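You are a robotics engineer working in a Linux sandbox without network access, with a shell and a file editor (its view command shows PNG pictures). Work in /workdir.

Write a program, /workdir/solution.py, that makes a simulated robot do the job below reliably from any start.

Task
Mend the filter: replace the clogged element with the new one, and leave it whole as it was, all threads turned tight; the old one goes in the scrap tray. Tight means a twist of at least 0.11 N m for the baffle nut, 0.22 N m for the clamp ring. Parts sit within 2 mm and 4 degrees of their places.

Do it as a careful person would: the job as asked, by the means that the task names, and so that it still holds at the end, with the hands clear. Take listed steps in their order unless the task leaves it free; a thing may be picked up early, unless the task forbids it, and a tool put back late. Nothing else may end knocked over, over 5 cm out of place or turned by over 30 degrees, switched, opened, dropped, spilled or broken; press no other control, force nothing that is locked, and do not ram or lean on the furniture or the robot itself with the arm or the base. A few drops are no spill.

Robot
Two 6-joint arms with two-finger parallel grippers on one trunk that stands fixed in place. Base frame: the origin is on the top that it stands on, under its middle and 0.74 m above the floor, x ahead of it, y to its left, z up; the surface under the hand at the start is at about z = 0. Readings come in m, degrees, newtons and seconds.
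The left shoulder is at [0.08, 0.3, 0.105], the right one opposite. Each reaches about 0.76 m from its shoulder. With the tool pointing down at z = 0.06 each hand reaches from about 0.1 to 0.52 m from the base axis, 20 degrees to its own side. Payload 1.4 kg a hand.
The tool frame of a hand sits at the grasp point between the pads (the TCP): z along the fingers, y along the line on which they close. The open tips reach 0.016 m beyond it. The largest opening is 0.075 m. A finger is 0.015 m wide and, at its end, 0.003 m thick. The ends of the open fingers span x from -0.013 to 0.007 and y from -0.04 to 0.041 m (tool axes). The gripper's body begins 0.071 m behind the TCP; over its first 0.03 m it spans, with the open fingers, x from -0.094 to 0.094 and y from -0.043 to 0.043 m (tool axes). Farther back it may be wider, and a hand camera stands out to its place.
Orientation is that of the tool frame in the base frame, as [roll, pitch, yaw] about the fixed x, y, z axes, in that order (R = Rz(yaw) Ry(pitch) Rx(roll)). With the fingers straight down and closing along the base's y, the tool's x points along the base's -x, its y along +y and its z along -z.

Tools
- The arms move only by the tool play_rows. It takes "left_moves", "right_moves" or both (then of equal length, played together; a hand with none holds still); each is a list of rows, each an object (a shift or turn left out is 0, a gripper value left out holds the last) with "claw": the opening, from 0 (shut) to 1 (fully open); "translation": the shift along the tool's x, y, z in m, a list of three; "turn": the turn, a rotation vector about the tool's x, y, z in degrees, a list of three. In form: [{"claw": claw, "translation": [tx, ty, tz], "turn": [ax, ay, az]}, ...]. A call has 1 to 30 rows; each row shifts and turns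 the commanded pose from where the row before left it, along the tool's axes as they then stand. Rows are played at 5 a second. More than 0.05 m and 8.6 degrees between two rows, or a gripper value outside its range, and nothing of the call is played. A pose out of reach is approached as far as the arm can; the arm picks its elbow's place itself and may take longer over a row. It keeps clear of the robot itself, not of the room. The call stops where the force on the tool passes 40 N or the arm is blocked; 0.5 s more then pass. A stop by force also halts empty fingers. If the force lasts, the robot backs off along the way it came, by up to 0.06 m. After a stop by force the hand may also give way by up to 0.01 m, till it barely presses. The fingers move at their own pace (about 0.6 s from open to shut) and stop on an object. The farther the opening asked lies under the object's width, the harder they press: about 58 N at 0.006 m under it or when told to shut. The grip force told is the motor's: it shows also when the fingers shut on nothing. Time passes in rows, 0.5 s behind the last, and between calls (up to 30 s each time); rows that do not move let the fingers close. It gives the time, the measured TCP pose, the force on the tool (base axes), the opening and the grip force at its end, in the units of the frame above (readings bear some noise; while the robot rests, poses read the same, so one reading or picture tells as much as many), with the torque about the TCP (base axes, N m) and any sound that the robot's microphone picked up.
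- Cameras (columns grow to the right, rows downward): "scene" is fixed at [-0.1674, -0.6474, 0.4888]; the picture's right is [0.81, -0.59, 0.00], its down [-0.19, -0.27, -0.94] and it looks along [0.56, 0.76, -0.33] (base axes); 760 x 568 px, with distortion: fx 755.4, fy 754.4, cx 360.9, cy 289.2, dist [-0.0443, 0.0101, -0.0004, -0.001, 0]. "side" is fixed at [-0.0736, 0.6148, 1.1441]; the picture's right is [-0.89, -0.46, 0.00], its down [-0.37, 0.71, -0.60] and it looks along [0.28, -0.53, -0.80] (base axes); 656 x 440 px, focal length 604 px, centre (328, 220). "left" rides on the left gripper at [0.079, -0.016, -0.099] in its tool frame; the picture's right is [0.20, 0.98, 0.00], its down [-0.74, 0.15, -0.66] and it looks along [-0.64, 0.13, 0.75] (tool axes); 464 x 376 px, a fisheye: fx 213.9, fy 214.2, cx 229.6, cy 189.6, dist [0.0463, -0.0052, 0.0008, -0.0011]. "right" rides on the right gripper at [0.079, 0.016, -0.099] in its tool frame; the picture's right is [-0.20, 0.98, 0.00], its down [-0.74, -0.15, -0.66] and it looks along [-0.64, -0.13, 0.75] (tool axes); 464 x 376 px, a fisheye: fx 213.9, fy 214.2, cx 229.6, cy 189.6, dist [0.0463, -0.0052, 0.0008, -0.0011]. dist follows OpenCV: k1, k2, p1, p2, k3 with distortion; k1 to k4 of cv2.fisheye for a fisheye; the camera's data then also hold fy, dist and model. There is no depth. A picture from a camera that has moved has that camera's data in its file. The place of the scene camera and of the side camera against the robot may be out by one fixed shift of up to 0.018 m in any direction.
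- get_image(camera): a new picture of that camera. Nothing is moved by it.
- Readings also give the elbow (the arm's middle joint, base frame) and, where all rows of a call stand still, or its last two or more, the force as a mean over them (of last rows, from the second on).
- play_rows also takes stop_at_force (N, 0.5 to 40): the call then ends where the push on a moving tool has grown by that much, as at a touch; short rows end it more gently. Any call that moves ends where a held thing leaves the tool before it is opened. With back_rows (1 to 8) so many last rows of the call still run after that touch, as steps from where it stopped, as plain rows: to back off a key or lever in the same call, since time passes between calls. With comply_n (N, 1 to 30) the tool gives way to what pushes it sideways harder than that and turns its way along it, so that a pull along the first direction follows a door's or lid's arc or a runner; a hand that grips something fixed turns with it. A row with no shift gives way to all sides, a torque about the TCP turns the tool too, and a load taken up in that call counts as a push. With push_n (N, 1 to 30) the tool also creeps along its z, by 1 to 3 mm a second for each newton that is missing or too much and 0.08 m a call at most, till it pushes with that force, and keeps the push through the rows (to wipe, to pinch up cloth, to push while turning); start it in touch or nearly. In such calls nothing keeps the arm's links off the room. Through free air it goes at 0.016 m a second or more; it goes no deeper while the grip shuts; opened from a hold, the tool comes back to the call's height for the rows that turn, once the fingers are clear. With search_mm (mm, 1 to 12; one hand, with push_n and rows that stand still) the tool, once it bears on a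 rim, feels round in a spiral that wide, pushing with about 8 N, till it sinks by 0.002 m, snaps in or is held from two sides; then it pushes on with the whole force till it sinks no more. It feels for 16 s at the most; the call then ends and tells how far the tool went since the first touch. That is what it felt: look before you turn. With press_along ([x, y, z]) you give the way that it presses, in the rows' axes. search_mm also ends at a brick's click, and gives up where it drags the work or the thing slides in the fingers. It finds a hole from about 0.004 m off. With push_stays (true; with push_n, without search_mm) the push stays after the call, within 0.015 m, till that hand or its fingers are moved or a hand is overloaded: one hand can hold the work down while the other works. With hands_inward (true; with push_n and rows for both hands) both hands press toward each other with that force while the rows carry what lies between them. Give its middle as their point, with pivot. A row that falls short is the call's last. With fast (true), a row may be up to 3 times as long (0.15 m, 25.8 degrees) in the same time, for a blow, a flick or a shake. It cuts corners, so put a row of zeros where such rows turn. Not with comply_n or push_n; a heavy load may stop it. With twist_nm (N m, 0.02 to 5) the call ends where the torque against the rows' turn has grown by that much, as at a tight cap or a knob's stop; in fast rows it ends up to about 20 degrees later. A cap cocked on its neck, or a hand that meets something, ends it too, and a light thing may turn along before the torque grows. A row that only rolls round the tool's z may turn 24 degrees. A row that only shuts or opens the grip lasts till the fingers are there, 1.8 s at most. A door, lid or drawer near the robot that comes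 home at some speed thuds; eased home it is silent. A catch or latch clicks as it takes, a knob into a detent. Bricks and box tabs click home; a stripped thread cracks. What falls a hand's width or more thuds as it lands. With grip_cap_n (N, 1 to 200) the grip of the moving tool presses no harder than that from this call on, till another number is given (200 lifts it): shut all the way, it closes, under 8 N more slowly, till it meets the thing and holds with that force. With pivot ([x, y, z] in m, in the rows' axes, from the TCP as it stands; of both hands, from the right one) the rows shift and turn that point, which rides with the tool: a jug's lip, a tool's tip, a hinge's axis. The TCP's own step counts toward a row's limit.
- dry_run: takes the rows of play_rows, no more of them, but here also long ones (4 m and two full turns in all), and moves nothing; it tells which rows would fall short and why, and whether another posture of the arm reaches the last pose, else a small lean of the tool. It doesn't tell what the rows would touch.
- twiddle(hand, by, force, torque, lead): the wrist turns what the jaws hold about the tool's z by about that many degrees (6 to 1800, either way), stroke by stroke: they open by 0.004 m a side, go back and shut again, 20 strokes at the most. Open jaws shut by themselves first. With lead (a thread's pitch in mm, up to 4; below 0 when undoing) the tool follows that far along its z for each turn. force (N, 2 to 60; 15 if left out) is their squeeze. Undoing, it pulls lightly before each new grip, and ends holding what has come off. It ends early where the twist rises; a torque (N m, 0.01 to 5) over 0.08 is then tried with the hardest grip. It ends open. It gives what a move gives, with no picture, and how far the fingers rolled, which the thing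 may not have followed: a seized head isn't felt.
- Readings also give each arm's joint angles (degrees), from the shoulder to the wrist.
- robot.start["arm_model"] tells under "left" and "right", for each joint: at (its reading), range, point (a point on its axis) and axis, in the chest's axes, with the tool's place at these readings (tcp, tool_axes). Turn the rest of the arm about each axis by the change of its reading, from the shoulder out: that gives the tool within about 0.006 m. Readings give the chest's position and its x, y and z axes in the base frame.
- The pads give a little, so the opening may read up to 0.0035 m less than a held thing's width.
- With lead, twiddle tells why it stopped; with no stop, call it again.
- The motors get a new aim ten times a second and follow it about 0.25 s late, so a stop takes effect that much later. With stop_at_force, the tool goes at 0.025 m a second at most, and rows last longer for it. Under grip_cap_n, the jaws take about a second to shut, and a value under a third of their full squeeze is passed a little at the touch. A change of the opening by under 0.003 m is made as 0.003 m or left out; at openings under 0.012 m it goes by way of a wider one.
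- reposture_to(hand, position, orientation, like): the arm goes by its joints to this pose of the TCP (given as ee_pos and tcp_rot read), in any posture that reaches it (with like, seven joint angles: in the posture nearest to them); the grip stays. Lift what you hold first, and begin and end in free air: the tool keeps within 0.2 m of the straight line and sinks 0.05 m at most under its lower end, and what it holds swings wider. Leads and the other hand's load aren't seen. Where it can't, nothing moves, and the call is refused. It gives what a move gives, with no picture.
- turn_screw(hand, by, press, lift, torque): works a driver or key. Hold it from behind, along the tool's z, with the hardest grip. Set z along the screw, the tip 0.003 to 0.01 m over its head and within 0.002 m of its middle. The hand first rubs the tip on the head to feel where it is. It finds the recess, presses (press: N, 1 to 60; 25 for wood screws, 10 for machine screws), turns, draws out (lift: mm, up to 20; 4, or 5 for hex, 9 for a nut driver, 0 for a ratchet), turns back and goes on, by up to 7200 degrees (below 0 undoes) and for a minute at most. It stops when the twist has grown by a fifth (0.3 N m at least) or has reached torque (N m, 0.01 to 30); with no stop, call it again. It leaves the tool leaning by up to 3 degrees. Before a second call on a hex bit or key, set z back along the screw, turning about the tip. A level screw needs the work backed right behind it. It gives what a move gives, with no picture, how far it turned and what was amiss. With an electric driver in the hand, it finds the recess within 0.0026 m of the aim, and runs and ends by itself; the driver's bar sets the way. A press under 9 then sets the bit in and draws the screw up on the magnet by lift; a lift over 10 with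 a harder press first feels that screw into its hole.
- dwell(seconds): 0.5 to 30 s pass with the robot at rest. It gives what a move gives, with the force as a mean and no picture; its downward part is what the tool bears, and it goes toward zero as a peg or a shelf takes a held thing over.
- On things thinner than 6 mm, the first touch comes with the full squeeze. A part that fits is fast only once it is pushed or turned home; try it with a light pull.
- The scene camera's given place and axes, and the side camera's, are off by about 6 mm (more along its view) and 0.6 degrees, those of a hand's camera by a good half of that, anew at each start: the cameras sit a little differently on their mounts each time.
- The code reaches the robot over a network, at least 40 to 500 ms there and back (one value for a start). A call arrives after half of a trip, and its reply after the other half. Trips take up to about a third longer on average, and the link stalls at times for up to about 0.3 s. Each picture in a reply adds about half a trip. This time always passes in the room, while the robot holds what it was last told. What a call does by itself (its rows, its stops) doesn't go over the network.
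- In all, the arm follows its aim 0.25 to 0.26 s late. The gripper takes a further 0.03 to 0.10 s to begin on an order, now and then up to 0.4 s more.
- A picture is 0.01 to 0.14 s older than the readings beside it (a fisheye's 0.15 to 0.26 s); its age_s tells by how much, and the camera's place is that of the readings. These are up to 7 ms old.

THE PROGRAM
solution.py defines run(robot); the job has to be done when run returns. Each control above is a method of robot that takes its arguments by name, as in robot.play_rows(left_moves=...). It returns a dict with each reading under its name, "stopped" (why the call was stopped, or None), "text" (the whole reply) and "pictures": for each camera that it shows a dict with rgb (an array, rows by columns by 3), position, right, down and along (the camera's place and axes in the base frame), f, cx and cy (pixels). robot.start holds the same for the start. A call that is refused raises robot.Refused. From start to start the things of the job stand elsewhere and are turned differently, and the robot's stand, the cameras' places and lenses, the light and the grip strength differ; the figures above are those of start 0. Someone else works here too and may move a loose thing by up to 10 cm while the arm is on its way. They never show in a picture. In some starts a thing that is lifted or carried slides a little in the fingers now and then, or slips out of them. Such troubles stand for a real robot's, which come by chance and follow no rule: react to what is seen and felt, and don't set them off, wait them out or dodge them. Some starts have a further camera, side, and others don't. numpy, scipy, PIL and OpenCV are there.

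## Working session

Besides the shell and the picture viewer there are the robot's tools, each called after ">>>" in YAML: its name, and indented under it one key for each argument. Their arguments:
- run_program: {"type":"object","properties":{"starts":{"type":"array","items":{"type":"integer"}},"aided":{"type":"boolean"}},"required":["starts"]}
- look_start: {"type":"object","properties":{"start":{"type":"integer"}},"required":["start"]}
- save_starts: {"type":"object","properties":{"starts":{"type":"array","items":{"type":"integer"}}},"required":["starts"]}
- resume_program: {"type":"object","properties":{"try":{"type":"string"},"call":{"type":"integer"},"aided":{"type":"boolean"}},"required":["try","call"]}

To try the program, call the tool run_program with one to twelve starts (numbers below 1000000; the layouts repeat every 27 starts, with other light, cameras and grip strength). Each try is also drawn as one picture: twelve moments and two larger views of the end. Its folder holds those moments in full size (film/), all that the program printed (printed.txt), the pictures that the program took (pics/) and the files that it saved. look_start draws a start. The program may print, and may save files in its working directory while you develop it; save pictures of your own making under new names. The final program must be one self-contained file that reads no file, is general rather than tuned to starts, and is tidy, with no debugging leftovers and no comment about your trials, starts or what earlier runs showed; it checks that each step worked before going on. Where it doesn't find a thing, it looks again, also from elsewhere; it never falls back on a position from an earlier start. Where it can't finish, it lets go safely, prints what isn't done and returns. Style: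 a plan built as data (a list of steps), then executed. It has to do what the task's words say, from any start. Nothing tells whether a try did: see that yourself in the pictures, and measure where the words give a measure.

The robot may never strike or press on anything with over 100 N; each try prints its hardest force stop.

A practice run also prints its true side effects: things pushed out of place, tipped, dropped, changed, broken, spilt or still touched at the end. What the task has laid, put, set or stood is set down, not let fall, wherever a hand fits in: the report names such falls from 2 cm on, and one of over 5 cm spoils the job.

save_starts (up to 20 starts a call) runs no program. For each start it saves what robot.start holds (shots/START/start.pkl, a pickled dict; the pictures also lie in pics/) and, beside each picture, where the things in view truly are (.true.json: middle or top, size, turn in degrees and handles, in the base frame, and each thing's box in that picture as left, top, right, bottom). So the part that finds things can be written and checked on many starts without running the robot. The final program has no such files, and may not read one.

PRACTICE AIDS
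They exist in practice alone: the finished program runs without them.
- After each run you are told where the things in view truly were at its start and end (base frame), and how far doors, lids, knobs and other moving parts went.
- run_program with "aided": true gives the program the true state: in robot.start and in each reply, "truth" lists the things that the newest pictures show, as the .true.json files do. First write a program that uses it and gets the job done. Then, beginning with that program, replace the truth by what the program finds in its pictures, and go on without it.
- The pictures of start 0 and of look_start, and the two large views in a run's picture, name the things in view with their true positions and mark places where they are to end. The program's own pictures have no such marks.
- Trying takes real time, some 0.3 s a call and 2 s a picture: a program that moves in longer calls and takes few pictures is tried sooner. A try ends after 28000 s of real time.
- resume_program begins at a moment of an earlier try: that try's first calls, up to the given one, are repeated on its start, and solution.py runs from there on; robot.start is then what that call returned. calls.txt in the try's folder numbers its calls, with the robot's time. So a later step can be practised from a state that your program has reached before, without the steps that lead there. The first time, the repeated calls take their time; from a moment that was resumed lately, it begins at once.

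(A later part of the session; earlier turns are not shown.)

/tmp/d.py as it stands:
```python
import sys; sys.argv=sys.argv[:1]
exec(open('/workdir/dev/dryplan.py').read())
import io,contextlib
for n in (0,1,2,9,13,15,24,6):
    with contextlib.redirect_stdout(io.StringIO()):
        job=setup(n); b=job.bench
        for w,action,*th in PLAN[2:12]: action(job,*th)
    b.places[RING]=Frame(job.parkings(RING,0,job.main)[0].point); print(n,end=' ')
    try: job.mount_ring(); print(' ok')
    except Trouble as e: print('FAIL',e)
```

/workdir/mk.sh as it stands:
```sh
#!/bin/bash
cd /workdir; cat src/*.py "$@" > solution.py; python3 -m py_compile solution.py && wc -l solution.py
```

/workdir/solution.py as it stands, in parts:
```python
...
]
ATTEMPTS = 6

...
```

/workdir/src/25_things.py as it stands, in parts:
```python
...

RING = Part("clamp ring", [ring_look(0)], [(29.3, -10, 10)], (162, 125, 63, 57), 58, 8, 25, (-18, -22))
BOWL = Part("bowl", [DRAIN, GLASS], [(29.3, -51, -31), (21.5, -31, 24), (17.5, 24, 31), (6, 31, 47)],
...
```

```bash
cd /workdir && sed -i 's/58, 8, 25, (-18, -22))/58, 9, 25, (-24, -28))/' src/25_things.py && ./mk.sh >/dev/null; cat dev/off.py | head -20; timeout 500 python3 /tmp/d.py 2>&1 | cut -c1-200
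```

```text
import pickle,glob,numpy as np
G={'__name__':'sol'}
exec(''.join(open(f).read() for f in sorted(glob.glob('/workdir/src/*.py'))),globals())
np.set_printoptions(linewidth=200, precision=2, suppress=True)
class R:
    def __init__(s,n): s.start=pickle.load(open(f'/workdir/shots/{n}/start.pkl','rb'))
0  clam:r l-24 r13 g26 ok
1  clam:l l-24 r28 g38 ok
2  clam:r l-24 r-80 g29 ok
9  clam:l l-24 r43 g28 ok
13  clam:r l-24 r36 g16 ok
15  clam:r l-24 r0 g32 ok
24  clam:r l-24 r-0 g32 ok
6  clam:r l-24 r41 g24 ok
```

```bash
cd /workdir && ./mk.sh dev/dbg.py dev/main.py && sed -i 's/^ATTEMPTS = 6/ATTEMPTS = 3/' solution.py && tail -1 solution.py
```

```text
2109 solution.py
RESUME, LAST, DROPS, SPIN = None, 4, {3: 0}, 2
```

>>> run_program:
  starts: [0,2,4,6,8,11,14,19]
  aided: true

```text
start 0: the program ran to its end; ended at 370 s after 211 calls; force stops 0; side effects: none; picture: runs/034_start0/film.png
truly, at the start (base frame, m): new element middle [0.388, -0.193, 0.018], turned 177.0 degrees; filter bowl middle [0.26, -0.05, 0.098], turned -90.0 degrees; baffle nut middle [0.26, -0.05, 0.098], turned -90.0 degrees; clamp ring middle [0.26, -0.05, 0.057], turned -90.0 degrees; clogged element middle [0.26, -0.05, 0.072], turned -90.0 degrees; scrap top [0.177, 0.148, 0.004], turned -95.0 degrees; scrap tray middle [0.177, 0.148, 0.015], turned -95.0 degrees; filter leaflet middle [0.589, -0.05, 0.234], turned -90.0 degrees
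truly, at the end (base frame, m): new element middle [0.388, -0.193, 0.018], turned 177.0 degrees; filter bowl middle [0.14, 0.011, 0.047], turned -69.0 degrees; baffle nut middle [0.26, -0.05, 0.098], turned -90.0 degrees; clamp ring middle [0.14, 0.011, 0.01], turned -36.0 degrees; clogged element middle [0.26, -0.05, 0.072], turned -90.0 degrees; scrap top [0.177, 0.148, 0.004], turned -95.0 degrees; scrap tray middle [0.177, 0.148, 0.015], turned -95.0 degrees; filter leaflet middle [0.589, -0.05, 0.234], turned -90.0 degrees
                                                                                                                                                                                                                                                                                                                                                                                                                                                                                                                                                                                                                                                                                                                                                                                                                                                                                                                                                                                                                                                                                                                                                                                                                                                                                                                                                                                                                                                                                                                                                                                                                                                                                                                                                                                                                                                                                                                                       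                                                                                                                                                                                                                                                                                                                                                                                                                                                                                                                                                                                                                                                 >> DONE 211

start 2: the program ran to its end; ended at 442 s after 248 calls; force stops 0; side effects: none; picture: runs/034_start2/film.png
truly, at the start (base frame, m): new element middle [0.128, 0.024, 0.018], turned -143.0 degrees; filter bowl middle [0.26, 0.0, 0.098], turned -90.0 degrees; baffle nut middle [0.26, 0.0, 0.098], turned -90.0 degrees; clamp ring middle [0.26, 0.0, 0.057], turned -90.0 degrees; clogged element middle [0.26, 0.0, 0.072], turned -90.0 degrees; scrap top [0.241, 0.21, 0.004], turned -63.0 degrees; scrap tray middle [0.241, 0.21, 0.015], turned -63.0 degrees; filter leaflet middle [0.589, 0.0, 0.234], turned -90.0 degrees
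truly, at the end (base frame, m): new element middle [0.128, 0.024, 0.018], turned -143.0 degrees; filter bowl middle [0.271, -0.168, 0.047], turned -115.0 degrees; baffle nut middle [0.26, 0.0, 0.098], turned -90.0 degrees; clamp ring middle [0.271, -0.168, 0.01], turned -115.0 degrees; clogged element middle [0.26, 0.0, 0.072], turned -90.0 degrees; scrap top [0.241, 0.21, 0.004], turned -63.0 degrees; scrap tray middle [0.241, 0.21, 0.015], turned -63.0 degrees; filter leaflet middle [0.589, 0.0, 0.234], turned -90.0 degrees
                                                                                                                                                                                                                                                                                                                                                                                                                                                                                                                                                                                                                                                                                                                                                                                                                                                                                                                                                                                                                                                                                                                                                                                                                                                                                                                                                                                                                                                                                                                                                                                                                                                                                                                                                                                                                                                                                                                                         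                                                                                                                                                                                                                                                                                                                                                                                                                                                                                                                                                                                                                                               >> DONE 248

start 4: the program ran to its end; ended at 425 s after 242 calls; force stops 0; side effects: af bowl is still touched; picture: runs/034_start4/film.png
truly, at the start (base frame, m): new element middle [0.375, 0.122, 0.018], turned 174.0 degrees; filter bowl middle [0.26, 0.05, 0.098], turned -90.0 degrees; baffle nut middle [0.26, 0.05, 0.098], turned -90.0 degrees; clamp ring middle [0.26, 0.05, 0.057], turned -90.0 degrees; clogged element middle [0.26, 0.05, 0.072], turned -90.0 degrees; scrap top [0.311, 0.309, 0.004], turned -101.0 degrees; scrap tray middle [0.311, 0.309, 0.015], turned -101.0 degrees; filter leaflet middle [0.589, 0.05, 0.234], turned -90.0 degrees
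truly, at the end (base frame, m): new element middle [0.375, 0.122, 0.018], turned 174.0 degrees; filter bowl middle [0.136, 0.047, 0.023], turned -179.0 degrees; baffle nut middle [0.26, 0.05, 0.098], turned -90.0 degrees; clamp ring middle [0.112, 0.163, 0.01], turned 82.0 degrees; clogged element middle [0.26, 0.05, 0.072], turned -90.0 degrees; scrap top [0.311, 0.309, 0.004], turned -101.0 degrees; scrap tray middle [0.311, 0.309, 0.015], turned -101.0 degrees
                                                                                                                                                                                                                                                                                                                                                                                                                                                                                                                                                                                                                                                                                                                                                                                                                                                                                                                                                                                                                                                                                                                                                                                                                                                                                                                                                                                                                                                                                                                                                                                                                                                                                                                                                                                                                                                                                                                                                                                                         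                                                                                                                                                                                                                                                                                                                                                          >> set the bowl and the ring aside: the fingers missed the bowl. / set the bowl and the ring aside: a pose is out of the left arm's reach. / NOT DONE set the bowl and the ring aside / NOT DONE set the bowl and the ring aside

start 6: the program ran to its end; ended at 398 s after 230 calls; force stops 0; side effects: none; picture: runs/034_start6/film.png
truly, at the start (base frame, m): new element middle [0.329, -0.084, 0.018], turned 112.0 degrees; filter bowl middle [0.21, -0.05, 0.098], turned -90.0 degrees; baffle nut middle [0.21, -0.05, 0.098], turned -90.0 degrees; clamp ring middle [0.21, -0.05, 0.057], turned -90.0 degrees; clogged element middle [0.21, -0.05, 0.072], turned -90.0 degrees; scrap top [0.198, 0.204, 0.004], turned -108.0 degrees; filter leaflet middle [0.547, -0.048, 0.234], turned -89.0 degrees; scrap tray middle [0.198, 0.204, 0.015], turned -108.0 degrees
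truly, at the end (base frame, m): new element middle [0.329, -0.084, 0.018], turned 112.0 degrees; filter bowl middle [0.203, -0.253, 0.036], turned -71.0 degrees; baffle nut middle [0.21, -0.05, 0.098], turned -90.0 degrees; clamp ring middle [0.191, -0.251, 0.01], turned -82.0 degrees; clogged element middle [0.21, -0.05, 0.072], turned -90.0 degrees; scrap top [0.198, 0.204, 0.004], turned -108.0 degrees; scrap tray middle [0.198, 0.204, 0.015], turned -108.0 degrees; filter leaflet middle [0.547, -0.048, 0.234], turned -89.0 degrees
                                                                                                                                                                                                                                                                                                                                                                                                                                                                                                                                                                                                                                                                                                                                                                                                                                                                                                                                                                                                                                                                                                                                                                                                                                                                                                                                                                                                                                                                                                                                                                                                                                                                                                                                                                                                                                                                                                                                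                                                                                                                                                                                                                                                                                                                                                                                                                                             >> set the bowl and the ring aside: the fingers missed the bowl. / set the bowl and the ring aside: the fingers missed the bowl. / NOT DONE set the bowl and the ring aside / NOT DONE set the bowl and the ring aside

start 8: the program ran to its end; ended at 391 s after 224 calls; force stops 0; side effects: none; picture: runs/034_start8/film.png
truly, at the start (base frame, m): new element middle [0.283, -0.056, 0.018], turned -105.0 degrees; filter bowl middle [0.21, -0.05, 0.098], turned -90.0 degrees; baffle nut middle [0.21, -0.05, 0.098], turned -90.0 degrees; clamp ring middle [0.21, -0.05, 0.057], turned -90.0 degrees; clogged element middle [0.21, -0.05, 0.072], turned -90.0 degrees; scrap top [0.17, 0.135, 0.004], turned -81.0 degrees; filter leaflet middle [0.544, -0.043, 0.234], turned -90.0 degrees; scrap tray middle [0.17, 0.135, 0.015], turned -81.0 degrees
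truly, at the end (base frame, m): new element middle [0.283, -0.056, 0.018], turned -105.0 degrees; filter bowl middle [0.231, -0.252, 0.026], turned -60.0 degrees; baffle nut middle [0.21, -0.05, 0.098], turned -90.0 degrees; clamp ring middle [0.239, -0.251, 0.03], turned -67.0 degrees; clogged element middle [0.21, -0.05, 0.072], turned -90.0 degrees; scrap top [0.17, 0.135, 0.004], turned -81.0 degrees; scrap tray middle [0.17, 0.135, 0.015], turned -81.0 degrees; filter leaflet middle [0.544, -0.043, 0.234], turned -90.0 degrees
                                                                                                                                                                                                                                                                                                                                                                                                                                                                                                                                                                                                                                                                                                                                                                                                                                                                                                                                                                                                                                                                                                                                                                                                                                                                                                                                                                                                                                                                                                                                                                                                                                                                                                                                                                                                                                                                                                                                   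                                                                                                                                                                                                                                                                                                                                                                                                                                          >> set the bowl and the ring aside: no hand can get at the bowl. / set the bowl and the ring aside: the fingers missed the bowl. / NOT DONE set the bowl and the ring aside / NOT DONE set the bowl and the ring aside

start 11: the program ran to its end; ended at 381 s after 212 calls; force stops 0; side effects: none; picture: runs/034_start11/film.png
truly, at the start (base frame, m): new element middle [0.227, -0.166, 0.018], turned 146.0 degrees; filter bowl middle [0.26, -0.05, 0.098], turned -90.0 degrees; baffle nut middle [0.26, -0.05, 0.098], turned -90.0 degrees; clamp ring middle [0.26, -0.05, 0.057], turned -90.0 degrees; clogged element middle [0.26, -0.05, 0.072], turned -90.0 degrees; scrap top [0.362, 0.213, 0.004], turned -102.0 degrees; scrap tray middle [0.362, 0.213, 0.015], turned -102.0 degrees; filter leaflet middle [0.589, -0.05, 0.234], turned -90.0 degrees
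truly, at the end (base frame, m): new element middle [0.227, -0.166, 0.018], turned 146.0 degrees; filter bowl middle [0.12, -0.024, 0.047], turned -121.0 degrees; baffle nut middle [0.26, -0.05, 0.098], turned -90.0 degrees; clamp ring middle [0.12, -0.023, 0.01], turned -99.0 degrees; clogged element middle [0.26, -0.05, 0.072], turned -90.0 degrees; scrap top [0.362, 0.213, 0.004], turned -102.0 degrees; scrap tray middle [0.362, 0.213, 0.015], turned -102.0 degrees
                                                                                                                                                                                                                                                                                                                                                                                                                                                                                                                                                                                                                                                                                                                                                                                                                                                                                                                                                                                                                                                                                                                                                                                                                                                                                                                                                                                                                                                                                                                                                                                                                                                                                                                                                                                                                                                                                                                                                                                                     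                                                                                                                                                                                                                                                                                                                                                                                                                                                                                                                                                                                   >> DONE 212

start 14: the program ran to its end; ended at 404 s after 225 calls; force stops 0; side effects: none; picture: runs/034_start14/film.png
truly, at the start (base frame, m): new element middle [0.259, -0.147, 0.018], turned 137.0 degrees; filter bowl middle [0.16, 0.0, 0.098], turned -90.0 degrees; baffle nut middle [0.16, 0.0, 0.098], turned -90.0 degrees; clamp ring middle [0.16, 0.0, 0.057], turned -90.0 degrees; clogged element middle [0.16, 0.0, 0.072], turned -90.0 degrees; scrap top [0.257, 0.254, 0.004], turned -115.0 degrees; scrap tray middle [0.257, 0.254, 0.015], turned -115.0 degrees; filter leaflet middle [0.481, -0.001, 0.234], turned -91.0 degrees
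truly, at the end (base frame, m): new element middle [0.259, -0.147, 0.018], turned 137.0 degrees; filter bowl middle [0.244, -0.051, 0.047], turned -106.0 degrees; baffle nut middle [0.16, 0.0, 0.098], turned -90.0 degrees; clamp ring middle [0.244, -0.052, 0.01], turned -61.0 degrees; clogged element middle [0.16, 0.0, 0.072], turned -90.0 degrees; scrap top [0.257, 0.254, 0.004], turned -115.0 degrees; filter leaflet middle [0.481, -0.001, 0.234], turned -91.0 degrees; scrap tray middle [0.257, 0.254, 0.015], turned -115.0 degrees
                                                                                                                                                                                                                                                                                                                                                                                                                                                                                                                                                                                                                                                                                                                                                                                                                                                                                                                                                                                                                                                                                                                                                                                                                                                                                                                                                                                                                                                                                                                                                                                                                                                                                                                                                                                                                                                                                                                                   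                                                                                                                                                                                                                                                                                                                                                                                                                                                                                                                                                                                                                                                     >> DONE 225

start 19: the program ran to its end; ended at 447 s after 257 calls; force stops 0; side effects: none; picture: runs/034_start19/film.png
truly, at the start (base frame, m): new element middle [0.188, -0.082, 0.018], turned -81.0 degrees; filter bowl middle [0.26, 0.0, 0.098], turned -90.0 degrees; baffle nut middle [0.26, 0.0, 0.098], turned -90.0 degrees; clamp ring middle [0.26, 0.0, 0.057], turned -90.0 degrees; clogged element middle [0.26, 0.0, 0.072], turned -90.0 degrees; scrap top [0.324, 0.229, 0.004], turned -98.0 degrees; scrap tray middle [0.324, 0.229, 0.015], turned -98.0 degrees; filter leaflet middle [0.589, 0.0, 0.234], turned -90.0 degrees
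truly, at the end (base frame, m): new element middle [0.188, -0.082, 0.018], turned -81.0 degrees; filter bowl middle [0.338, -0.178, 0.047], turned -75.0 degrees; baffle nut middle [0.26, 0.0, 0.098], turned -90.0 degrees; clamp ring middle [0.339, -0.177, 0.01], turned -53.0 degrees; clogged element middle [0.26, 0.0, 0.072], turned -90.0 degrees; scrap top [0.324, 0.229, 0.004], turned -98.0 degrees; scrap tray middle [0.324, 0.229, 0.015], turned -98.0 degrees; filter leaflet middle [0.589, 0.0, 0.234], turned -90.0 degrees
                                                                                                                                                                                                                                                                                                                                                                                                                                                                                                                                                                                                                                                                                                                                                                                                                                                                                                                                                                                                                                                                                                                                                                                                                                                                                                                                                                                                                                                                                                                                                                                                                                                                                                                                                                                                                                                                                                                                         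                                                                                                                                                                                                                                                                                                                                                                                                                                                                                                                                                                                                                                               >> DONE 257
```

```bash
cd /workdir; for n in 4 6 8; do echo "== $n"; grep -v '^ *$' runs/034_start$n/printed.txt | awk '/STEP 3/{f=1} f' | cut -c1-230 | head -30; done
```

```text
== 4
STEP 3 [137] t=246.0 cpu=7 set the bowl and the ring aside
  [141] approach bowl [270.4  70.2  98. ] . -> (left [270.4  70.2 100. ] tilt 166@-54 .) for tilt 0 lean 14 w 43 q [51.  8. 85. 73. 90.  3.]
  [154] !! None {'heard': 'thud'} o 0.0749
  TEST DROP at [-135.83    6.96  157.85] share 0.71
Trying to set the bowl and the ring aside: test drop of the bowl.
  [182] examine -> True [134.  77.] clamp ring [129.4 161.7  31.2] tilt 52@-85 err [-1.62  0.06  2.17] true tilt 126 share 1.81
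  [194] examine -> True [129. 162.] bowl [130.7 162.8  29. ] tilt 108@90 err [-0.23  2.2   0.98] true tilt 114 share 1.65
  [194] approach bowl [130.7 162.8  29. ] tilt 108@90 . -> None for tilt 10
  [199] approach bowl [130.7 162.8  29. ] tilt 108@90 . -> (left [130.6 141.9  35.8] tilt 170@-90 .) for tilt 90 lean -8 w 43 q [ 73. -17. 123.  63.  87. -11.]
  [201] trace -> [128.  161.   29.3] tilt 108@92 bowl err [-2.94  0.44  1.26] true tilt 114 share 0.80
  [204] trace -> [126.5 163.6  32.2] tilt 108@93 bowl err [-4.51  3.    4.2 ] true tilt 114 share 0.82
Trying to set the bowl and the ring aside: the fingers missed the bowl.
  [222] examine -> True [129. 162.] bowl [126.8 163.7  31.2] tilt 116@90 err [-2.29  0.97  2.2 ] true tilt 115 share 1.67
  [222] approach bowl [126.8 163.7  31.2] tilt 116@90 . -> None for tilt 10
  [227] approach bowl [126.8 163.7  31.2] tilt 116@90 . -> (left [126.9 145.7  50.8] tilt 170@-90 .) for tilt 90 lean -16 w 43 q [ 74. -18. 122.  65.  87.  -9.]
  [229] trace -> [126.2 164.7  31.3] tilt 116@92 bowl err [-2.9   1.97  2.31] true tilt 115 share 0.72
  [232] trace -> [125.3 167.   32.4] tilt 116@92 bowl err [-3.77  4.33  3.42] true tilt 115 share 0.80
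  [237] carry left . -> (goal[135.  75.  29.] tilt 90 0) 
  [239] refit left -> . hold [20.5 -0.  17.5] lean -20.4 share 0.71 true [18.4  3.5 19.4] tilt 88
Trying to set the bowl and the ring aside: a pose is out of the left arm's reach.
NOT DONE set the bowl and the ring aside
                                                                                                                                                                                                                                      
== 6
STEP 3 [133] t=244.8 cpu=7 set the bowl and the ring aside
  [137] approach bowl [199.6 -74.5  98. ] . -> (right [199.6 -74.5 100. ] tilt 166@61 .) for tilt 0 lean 14 w 43 q [58.  3. 90. 75. 90. -3.]
  [149] !! None {'heard': 'thud'} o 0.0747
  TEST DROP at [  96.87 -211.65  154.98] share 0.80
Trying to set the bowl and the ring aside: test drop of the bowl.
  [177] examine -> True [ 297. -286.] clamp ring [ 191.3 -278.4   18.6] err [ 0.2  -2.22  8.6 ] true tilt 180 share 1.77 nofix
  [189] examine -> True [ 191. -278.] bowl [ 203.6 -283.9   37.7] tilt 135@180 err [ 0.36 -6.33  1.7 ] true tilt 135 share 1.84 nofix
  [189] approach bowl [ 203.6 -283.9   37.7] tilt 135@180 . -> None for tilt 10
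  [194] approach bowl [ 203.6 -283.9   37.7] tilt 135@180 . -> (right [ 217.5 -284.    63. ] tilt 170@-0 .) for tilt 90 lean -35 w 43 q [ 13. -22. 122.  72.  93.  14.]
  [196] trace -> [ 199.2 -283.7   38. ] tilt 135@179 bowl err [-4.06 -6.09  2.02] true tilt 135 share 0.84
  [199] trace -> [ 201.5 -281.8   38.6] tilt 135@174 bowl err [-1.71 -4.26  2.59] true tilt 135 share 0.90
Trying to set the bowl and the ring aside: the fingers missed the bowl.
  [217] examine -> True [ 191. -278.] bowl [ 202.9 -283.3   37.8] tilt 135@-179 err [-0.34 -5.77  1.76] true tilt 135 share 1.82 nofix
  [217] approach bowl [ 202.9 -283.3   37.8] tilt 135@-179 . -> None for tilt 10
  [222] approach bowl [ 202.9 -283.3   37.8] tilt 135@-179 . -> (right [ 216.8 -283.1   63. ] tilt 170@1 .) for tilt 90 lean -35 w 43 q [ 14. -21. 122.  72.  93.  12.]
  [224] trace -> [ 198.9 -283.1   38. ] tilt 135@180 bowl err [-4.3  -5.51  1.96] true tilt 135 share 0.80
  [227] trace -> [ 201.8 -281.1   38.5] tilt 135@176 bowl err [-1.42 -3.56  2.52] true tilt 135 share 0.88
Trying to set the bowl and the ring aside: the fingers missed the bowl.
NOT DONE set the bowl and the ring aside
                                                                                                                                                                                                                                      
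== 8
STEP 3 [143] t=255.9 cpu=7 set the bowl and the ring aside
  [147] approach bowl [205.7 -47.   98. ] . -> (right [205.7 -47.  100. ] tilt 166@57 .) for tilt 0 lean 14 w 43 q [60.  1. 91. 72. 90.  1.]
  [156] !! None {'heard': 'thud, thud'} o 0.0748
  TEST DROP at [  91.82 -195.2   155.07] share 0.78
Trying to set the bowl and the ring aside: test drop of the bowl.
  [184] examine -> True [ 298. -242.] clamp ring [ 225.5 -252.6   32.5] tilt 58@0 err [ 1.39 -2.36  2.5 ] true tilt 119 share 1.88 nofix
  [196] examine -> True [ 225. -253.] bowl [ 217.  -253.2   27.4] tilt 106@180 err [ 0.96 -2.42  1.42] true tilt 107 share 1.91 nofix
  [196] approach bowl [ 217.  -253.2   27.4] tilt 106@180 . -> None for tilt 10
  [196] approach bowl [ 217.  -253.2   27.4] tilt 106@180 . -> None for tilt 90
  [196] approach bowl [ 217.  -253.2   27.4] tilt 106@180 . -> None for tilt 102
Trying to set the bowl and the ring aside: no hand can get at the bowl.
  [211] examine -> True [ 225. -253.] bowl [ 216.9 -253.    27.1] tilt 105@179 err [ 0.88 -2.18  1.12] true tilt 107 share 1.83 nofix
  [211] approach bowl [ 216.9 -253.    27.1] tilt 105@179 . -> None for tilt 10
  [215] approach bowl [ 216.9 -253.    27.1] tilt 105@179 . -> (right [ 197.6 -252.6   31.9] tilt 180@0 .) for tilt 90 lean -15 w 43 q [ 13. -17. 125.  70.  90.  13.]
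  [217] trace -> [ 216.6 -253.3   27.3] tilt 105@179 bowl err [ 0.56 -2.54  1.3 ] true tilt 107 share 0.87
  [221] trace -> [ 215.5 -253.    28.5] tilt 105@180 bowl err [-0.55 -2.2   2.54] true tilt 107 share 0.78
Trying to set the bowl and the ring aside: the fingers missed the bowl.
NOT DONE set the bowl and the ring aside
                                                                                                                                                                                                                                      
```

```bash
cd /workdir && for n in 0 2 11 14 19; do echo "== $n"; grep -v '^ *$' runs/034_start$n/printed.txt | awk '/STEP 3/{f=1} f' | grep -E 'examine|approach|Trying|!!' | cut -c1-200 | head -14; done
```

```text
== 0
  [153] approach bowl [253.9 -24.   98. ] . -> (right [253.9 -24.  100. ] tilt 166@51 .) for tilt 0 lean 14 w 43 q [53.  5. 86. 70. 87.  1.]
  [161] !! None {'heard': 'thud'} o 0.0747
Trying to set the bowl and the ring aside: test drop of the bowl.
  [176] examine -> True [119.  -2.] clamp ring [107.7  -7.9  11.2] err [-0.95 -0.52  1.24] share 2.22
  [189] examine -> True [108.  -8.] bowl [107.6  -8.4  48.7] err [-1.01  0.    1.75] share 2.28
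  [193] approach bowl [107.6  -8.4  48.7] . -> (right [107.6  -8.4  50.7] tilt 166@79 .) for tilt 0 lean 14 w 43 q [ 81.  -7. 109.  59.  87.   1.]
== 2
  [161] approach bowl [251.4 -11.8  98. ] . -> (right [251.4 -11.8 100. ] tilt 166@53 .) for tilt 0 lean 14 w 43 q [56. 18. 72. 76. 90.  1.]
  [173] !! None {'heard': 'thud'} o 0.0748
Trying to set the bowl and the ring aside: test drop of the bowl.
  [206] examine -> True [264. -93.] clamp ring [251.4 -11.8  62.8] err [ 0.    0.   -0.16] share 1.00
  [220] examine -> True [251. -12.] bowl [251.4 -11.8  97.7] err [ 0.    0.   -0.32] share 1.00
  [229] approach bowl [251.4 -11.8  97.7] . -> (right [251.4 -11.8  99.7] tilt 166@53 .) for tilt 0 lean 14 w 43 q [57. 18. 71. 77. 90.  1.]
== 11
  [139] approach bowl [248.4 -50.2  98. ] . -> (right [248.4 -50.2 100. ] tilt 166@55 .) for tilt 0 lean 14 w 43 q [52.  8. 84. 73. 89. -3.]
  [147] !! None {'heard': 'thud'} o 0.075
Trying to set the bowl and the ring aside: test drop of the bowl.
  [175] examine -> True [104. -29.] clamp ring [156.8 -28.5  10.8] err [-1.44  0.38  0.75] share 2.29
  [187] examine -> True [157. -29.] bowl [156.7 -28.7  47.8] err [-1.46  0.21  0.82] share 2.31
  [192] approach bowl [156.7 -28.7  47.8] . -> (right [156.7 -28.7  49.8] tilt 166@132 .) for tilt 0 lean 14 w 43 q [ 69.   4. 100.  68.  76. -62.]
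== 14
  [160] approach bowl [139.7 -23.4  98. ] . -> (right [139.7 -23.4 100. ] tilt 166@69 .) for tilt 0 lean 14 w 43 q [69.  8. 84. 77. 87. -1.]
  [173] !! None {'heard': 'thud'} o 0.075
Trying to set the bowl and the ring aside: test drop of the bowl.
  [189] examine -> True [ 298. -349.] clamp ring [ 295.  -353.3   14.3] err [-0.7  -5.9   4.28] share 2.03 nofix
  [202] examine -> True [ 295. -353.] bowl [ 294.9 -353.8   48.5] err [-0.83 -6.44  1.51] share 2.01 nofix
  [206] approach bowl [ 294.9 -353.8   48.5] . -> (right [ 294.9 -353.8   50.5] tilt 166@-6 .) for tilt 0 lean 14 w 43 q [ -6.  -4. 108.  65.  87.  -1.]
== 19
  [170] approach bowl [245.3 -24.9  98. ] . -> (right [245.3 -24.9 100. ] tilt 166@61 .) for tilt 0 lean 14 w 43 q [55. 20. 68. 79. 90. -5.]
  [179] !! None {'heard': 'thud'} o 0.0745
Trying to set the bowl and the ring aside: test drop of the bowl.
  [212] examine -> True [299. -88.] clamp ring [245.3 -24.9  63.5] err [0.   0.   0.53] share 0.98
  [226] examine -> True [245. -25.] bowl [245.3 -24.9  98.3] err [0.   0.   0.33] share 1.00
  [235] approach bowl [245.3 -24.9  98.3] . -> (right [245.3 -24.9 100.3] tilt 166@61 .) for tilt 0 lean 14 w 43 q [55. 21. 68. 79. 89. -5.]
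```

```bash
cd /workdir && for n in 4 6 8; do echo "== $n"; grep -E 'claw<grip|claw<' runs/034_start$n/log.txt | tail -9 | cut -c1-170; done; cat dev/seeex.py | head -30; ls runs/034_start6/pics | tail -8
```

```text
== 4
== 6
== 8
import sys; A=sys.argv[1:]; sys.argv=sys.argv[:1]
exec(open('/workdir/dev/evex.py').read())
T=[]
for a in A:
    r,n,name=a.split(':'); r=r.replace('_','_start')
    for run,g,part,t,there in cases(r,[globals()[name]],True):
        if g[0].n!=int(n): continue
        f=find_pose([s.view for s in g],part,allowed_for(g,part))[0]
        c=t[0] if there else f.p
        for s in g:
            if not in_sight([s.view],c,[]): continue
            dots=[(s.view.pixels(l.outline(s.view,f,5)[0]),(255,0,255)) for l in part.looks] if f else []
            T.append(zoom(s.view,c,35 if part is not BOWL else 70,3 if part is not BOWL else 1.5,dots,f'{run[9:]}:{s.n} '+(f't{tilt_of(f):.0f}' if f else '')))
while len(T)%6: T.append(T[0]*0)
cv2.imwrite('/workdir/v/m.png',np.vstack([np.hstack(T[i:i+6]) for i in range(0,len(T),6)])[...,::-1])
250_right.json
250_right.png
255_right.json
255_right.png
262_right.json
262_right.png
265_right.json
265_right.png
```

```bash
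cd /workdir && for n in 4 6 8; do echo "== $n"; awk '$1>195' runs/034_start$n/log.txt | cut -c1-190 | tail -16; done; ls runs/034_start6 runs/034_start6/film; tail -5 runs/034_start6/calls.txt | cut -c1-200
```

```text
== 4
208 t=366.9 r recover<_noting_recover n=4 p=[0.2197, -0.4176, 0.1969] o=0.0749 g=0.1 f=[-0.3, -0.2, -0.4] tq=[-0.04, -0.01, -0.02]  
209 t=370.2 l recover<_noting_recover n=13 p=[0.1127, 0.1097, 0.1468] o=0.0626 g=0.1 f=[0.3, 1.3, -1.1] tq=[-0.02, 0.0, 0.0]  
210 t=371.2 l try_travel<<genexpr> n=1 p=[0.1126, 0.1098, 0.1468] o=0.0749 g=0.0 f=[-0.6, 1.7, -0.3] tq=[0.02, 0.02, -0.01]  
212 t=373.3 l go<_dropping_go n=7 p=[0.1225, 0.1063, 0.1305] o=0.0749 g=0.1 f=[0.6, -1.6, 1.9] tq=[0.0, 0.04, -0.03]  
216 t=379.1 l go<_dropping_go n=18 p=[0.1201, 0.1095, 0.1285] o=0.0749 g=0.1 f=[0.7, 0.4, -1.6] tq=[0.0, 0.01, 0.04]  
220 t=387.0 l go<_dropping_go n=29 p=[0.1222, 0.1064, 0.1295] o=0.0749 g=0.0 f=[-0.8, 0.4, -0.6] tq=[-0.02, 0.02, -0.01]  
225 t=401.2 l go<_dropping_go n=19 p=[0.1117, 0.1126, 0.1091] o=0.0749 g=0.1 f=[0.9, -1.7, 0.9] tq=[0.02, -0.01, 0.05]  
226 t=402.4 l try_travel<approach n=1 p=[0.1109, 0.1124, 0.1094] o=0.0626 g=0.1 f=[0.0, 0.0, 0.7] tq=[0.05, -0.03, -0.02]  
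230 t=407.1 l line<pick n=13 p=[0.1137, 0.1148, 0.0496] o=0.0626 g=0.0 f=[-0.5, -1.4, 0.3] tq=[0.01, 0.02, -0.02]  
233 t=410.0 l line<settle n=4 p=[0.1094, 0.116, 0.0513] o=0.0626 g=0.2 f=[0.3, -1.9, -0.2] tq=[-0.02, 0.02, -0.03]  
234 t=411.4 l grip<pick n=1 p=[0.1086, 0.1158, 0.0513] o=0.0468 g=33.1 f=[0.1, -0.7, 0.1] tq=[0.0, -0.06, -0.03]  
235 t=413.2 l line<lift n=6 p=[0.108, 0.1174, 0.065] o=0.0464 g=32.6 f=[0.0, 0.7, -0.8] tq=[-0.01, -0.04, 0.03]  
237 t=418.4 l go<_dropping_go n=21 p=[0.1312, 0.0202, 0.0831] o=0.0464 g=33.4 f=[-0.1, 1.8, -0.4] tq=[-0.08, 0.02, 0.0]  
240 t=422.2 l line<lower n=8 p=[0.1287, 0.0211, 0.0471] o=0.0464 g=32.0 f=[0.4, 0.3, 0.0] tq=[0.02, 0.03, 0.03]  
241 t=423.8 l line<lower n=5 p=[0.1283, 0.021, 0.0401] o=0.0464 g=32.4 f=[0.2, -1.1, 4.9] tq=[-0.17, -0.05, 0.0]  
242 t=424.8 l release<set_down n=1 p=[0.1285, 0.0216, 0.0382] o=0.0626 g=0.1 f=[0.7, 1.0, 0.2] tq=[0.0, 0.07, 0.0]  
== 6
197 t=350.4 r line<pick n=14 p=[0.2129, -0.2611, 0.0582] o=0.0633 g=0.1 f=[-0.2, -0.7, 0.1] tq=[0.03, 0.04, 0.02]  
200 t=353.3 r line<settle n=4 p=[0.2166, -0.2607, 0.059] o=0.0633 g=0.1 f=[-1.4, 0.4, -0.9] tq=[0.03, 0.01, 0.0]  
201 t=354.7 r grip<pick n=1 p=[0.2171, -0.2606, 0.0594] o=0.0477 g=33.9 f=[-1.1, -0.5, 0.2] tq=[0.02, 0.02, 0.03]  
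202 t=355.8 r grip<pick n=1 p=[0.2172, -0.2607, 0.0592] o=0.0627 g=0.0 f=[-1.4, -0.4, -0.9] tq=[0.0, 0.01, -0.01]  
203 t=358.6 r recover<_noting_recover n=11 p=[0.2187, -0.2608, 0.1434] o=0.0627 g=0.1 f=[-0.3, 0.6, -1.3] tq=[0.01, -0.02, 0.02]  
204 t=360.0 l recover<_noting_recover n=4 p=[0.2209, 0.4173, 0.1959] o=0.075 g=0.0 f=[0.1, 0.2, 0.7] tq=[-0.01, 0.01, 0.03]  
205 t=361.2 r try_travel<<genexpr> n=1 p=[0.2191, -0.2609, 0.1428] o=0.0747 g=0.1 f=[-1.1, -1.0, -1.2] tq=[0.01, -0.01, -0.02]  
207 t=364.1 r go<_dropping_go n=10 p=[0.2393, -0.238, 0.1256] o=0.0747 g=0.0 f=[0.3, -0.4, 1.1] tq=[0.01, 0.01, -0.03]  
211 t=369.7 r go<_dropping_go n=17 p=[0.2393, -0.2364, 0.1261] o=0.0747 g=0.0 f=[-1.2, -0.8, -0.7] tq=[-0.04, 0.03, -0.03]  
215 t=377.8 r go<_dropping_go n=29 p=[0.2359, -0.237, 0.1266] o=0.0747 g=0.1 f=[-1.0, 0.6, -1.5] tq=[0.04, -0.01, 0.04]  
220 t=386.5 r go<_dropping_go n=14 p=[0.2184, -0.26, 0.1207] o=0.0747 g=0.0 f=[1.2, 1.1, 1.1] tq=[-0.03, -0.02, 0.01]  
221 t=387.5 r try_travel<approach n=1 p=[0.2183, -0.2598, 0.1206] o=0.0627 g=0.0 f=[1.0, 0.1, 1.1] tq=[-0.01, 0.03, -0.02]  
225 t=392.5 r line<pick n=14 p=[0.2141, -0.2599, 0.0588] o=0.0627 g=0.1 f=[0.3, -0.6, 1.6] tq=[0.0, 0.05, 0.06]  
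228 t=395.4 r line<settle n=4 p=[0.2168, -0.259, 0.0597] o=0.0627 g=0.0 f=[-1.3, -0.1, -1.4] tq=[0.05, -0.01, 0.01]  
229 t=397.2 r grip<pick n=1 p=[0.2172, -0.2598, 0.0596] o=0.0477 g=30.4 f=[-1.4, 0.3, 0.0] tq=[0.01, -0.02, 0.08]  
230 t=398.2 r grip<pick n=1 p=[0.2173, -0.2597, 0.0597] o=0.0627 g=0.0 f=[-0.8, 0.2, -0.5] tq=[0.02, -0.01, 0.01]  
== 8
198 t=350.9 r recover<_noting_recover n=5 p=[0.2591, -0.2482, 0.1423] o=0.0748 g=0.1 f=[-1.1, -0.2, -1.0] tq=[-0.02, -0.06, -0.02]  
199 t=352.3 l recover<_noting_recover n=4 p=[0.2215, 0.4158, 0.1945] o=0.075 g=0.1 f=[-0.2, -0.4, 0.3] tq=[0.04, 0.01, -0.02]  
201 t=356.4 r go<_dropping_go n=17 p=[0.2578, -0.2468, 0.1292] o=0.0748 g=0.0 f=[1.6, 0.0, 1.0] tq=[-0.01, 0.0, 0.01]  
205 t=361.7 r go<_dropping_go n=17 p=[0.2569, -0.2478, 0.1282] o=0.0748 g=0.0 f=[-1.9, -1.2, -0.6] tq=[-0.02, -0.01, -0.01]  
209 t=369.6 r go<_dropping_go n=29 p=[0.259, -0.248, 0.1316] o=0.0748 g=0.0 f=[0.4, 1.6, -0.8] tq=[0.01, -0.01, 0.01]  
213 t=379.5 r go<_dropping_go n=16 p=[0.2126, -0.2524, 0.0961] o=0.0748 g=0.1 f=[-0.1, -1.2, 0.9] tq=[-0.02, -0.01, -0.01]  
214 t=380.5 r try_travel<approach n=1 p=[0.2126, -0.2517, 0.0959] o=0.0627 g=0.1 f=[-0.1, -0.1, 1.1] tq=[-0.06, 0.02, -0.03]  
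219 t=386.3 r line<pick n=15 p=[0.2119, -0.2548, 0.0297] o=0.0627 g=0.1 f=[-0.8, 1.4, 0.6] tq=[0.03, 0.02, 0.0]  
222 t=389.1 r line<settle n=4 p=[0.2112, -0.2529, 0.0327] o=0.0627 g=0.0 f=[-0.1, -1.0, -1.5] tq=[-0.02, -0.05, 0.01]  
223 t=390.0 r grip<pick n=1 p=[0.2109, -0.2517, 0.0328] o=0.0566 g=31.9 f=[0.4, 0.1, 0.0] tq=[-0.03, -0.03, -0.02]  
224 t=391.0 r grip<pick n=1 p=[0.2106, -0.2517, 0.0329] o=0.0636 g=0.1 f=[0.0, -0.8, -1.0] tq=[-0.03, -0.03, -0.03]  
runs/034_start6:
calls.txt
ck_0.pkl
ck_1.pkl
ck_2.pkl
ck_3.pkl
ck_trouble149.pkl
ck_trouble202.pkl
film
film.png
log.txt
pics
printed.txt
shots.pkl
solution.py

runs/034_start6/film:
00_0s.png
01_26s.png
02_46s.png
03_68s.png
04_94s.png
05_114s.png
06_145s.png
07_176s.png
08_218s.png
09_275s.png
10_336s.png
11_398s.png
226 393.7 s dwell
227 393.8 s get_image
228 395.4 s play_rows
229 397.2 s play_rows
230 398.2 s play_rows
```

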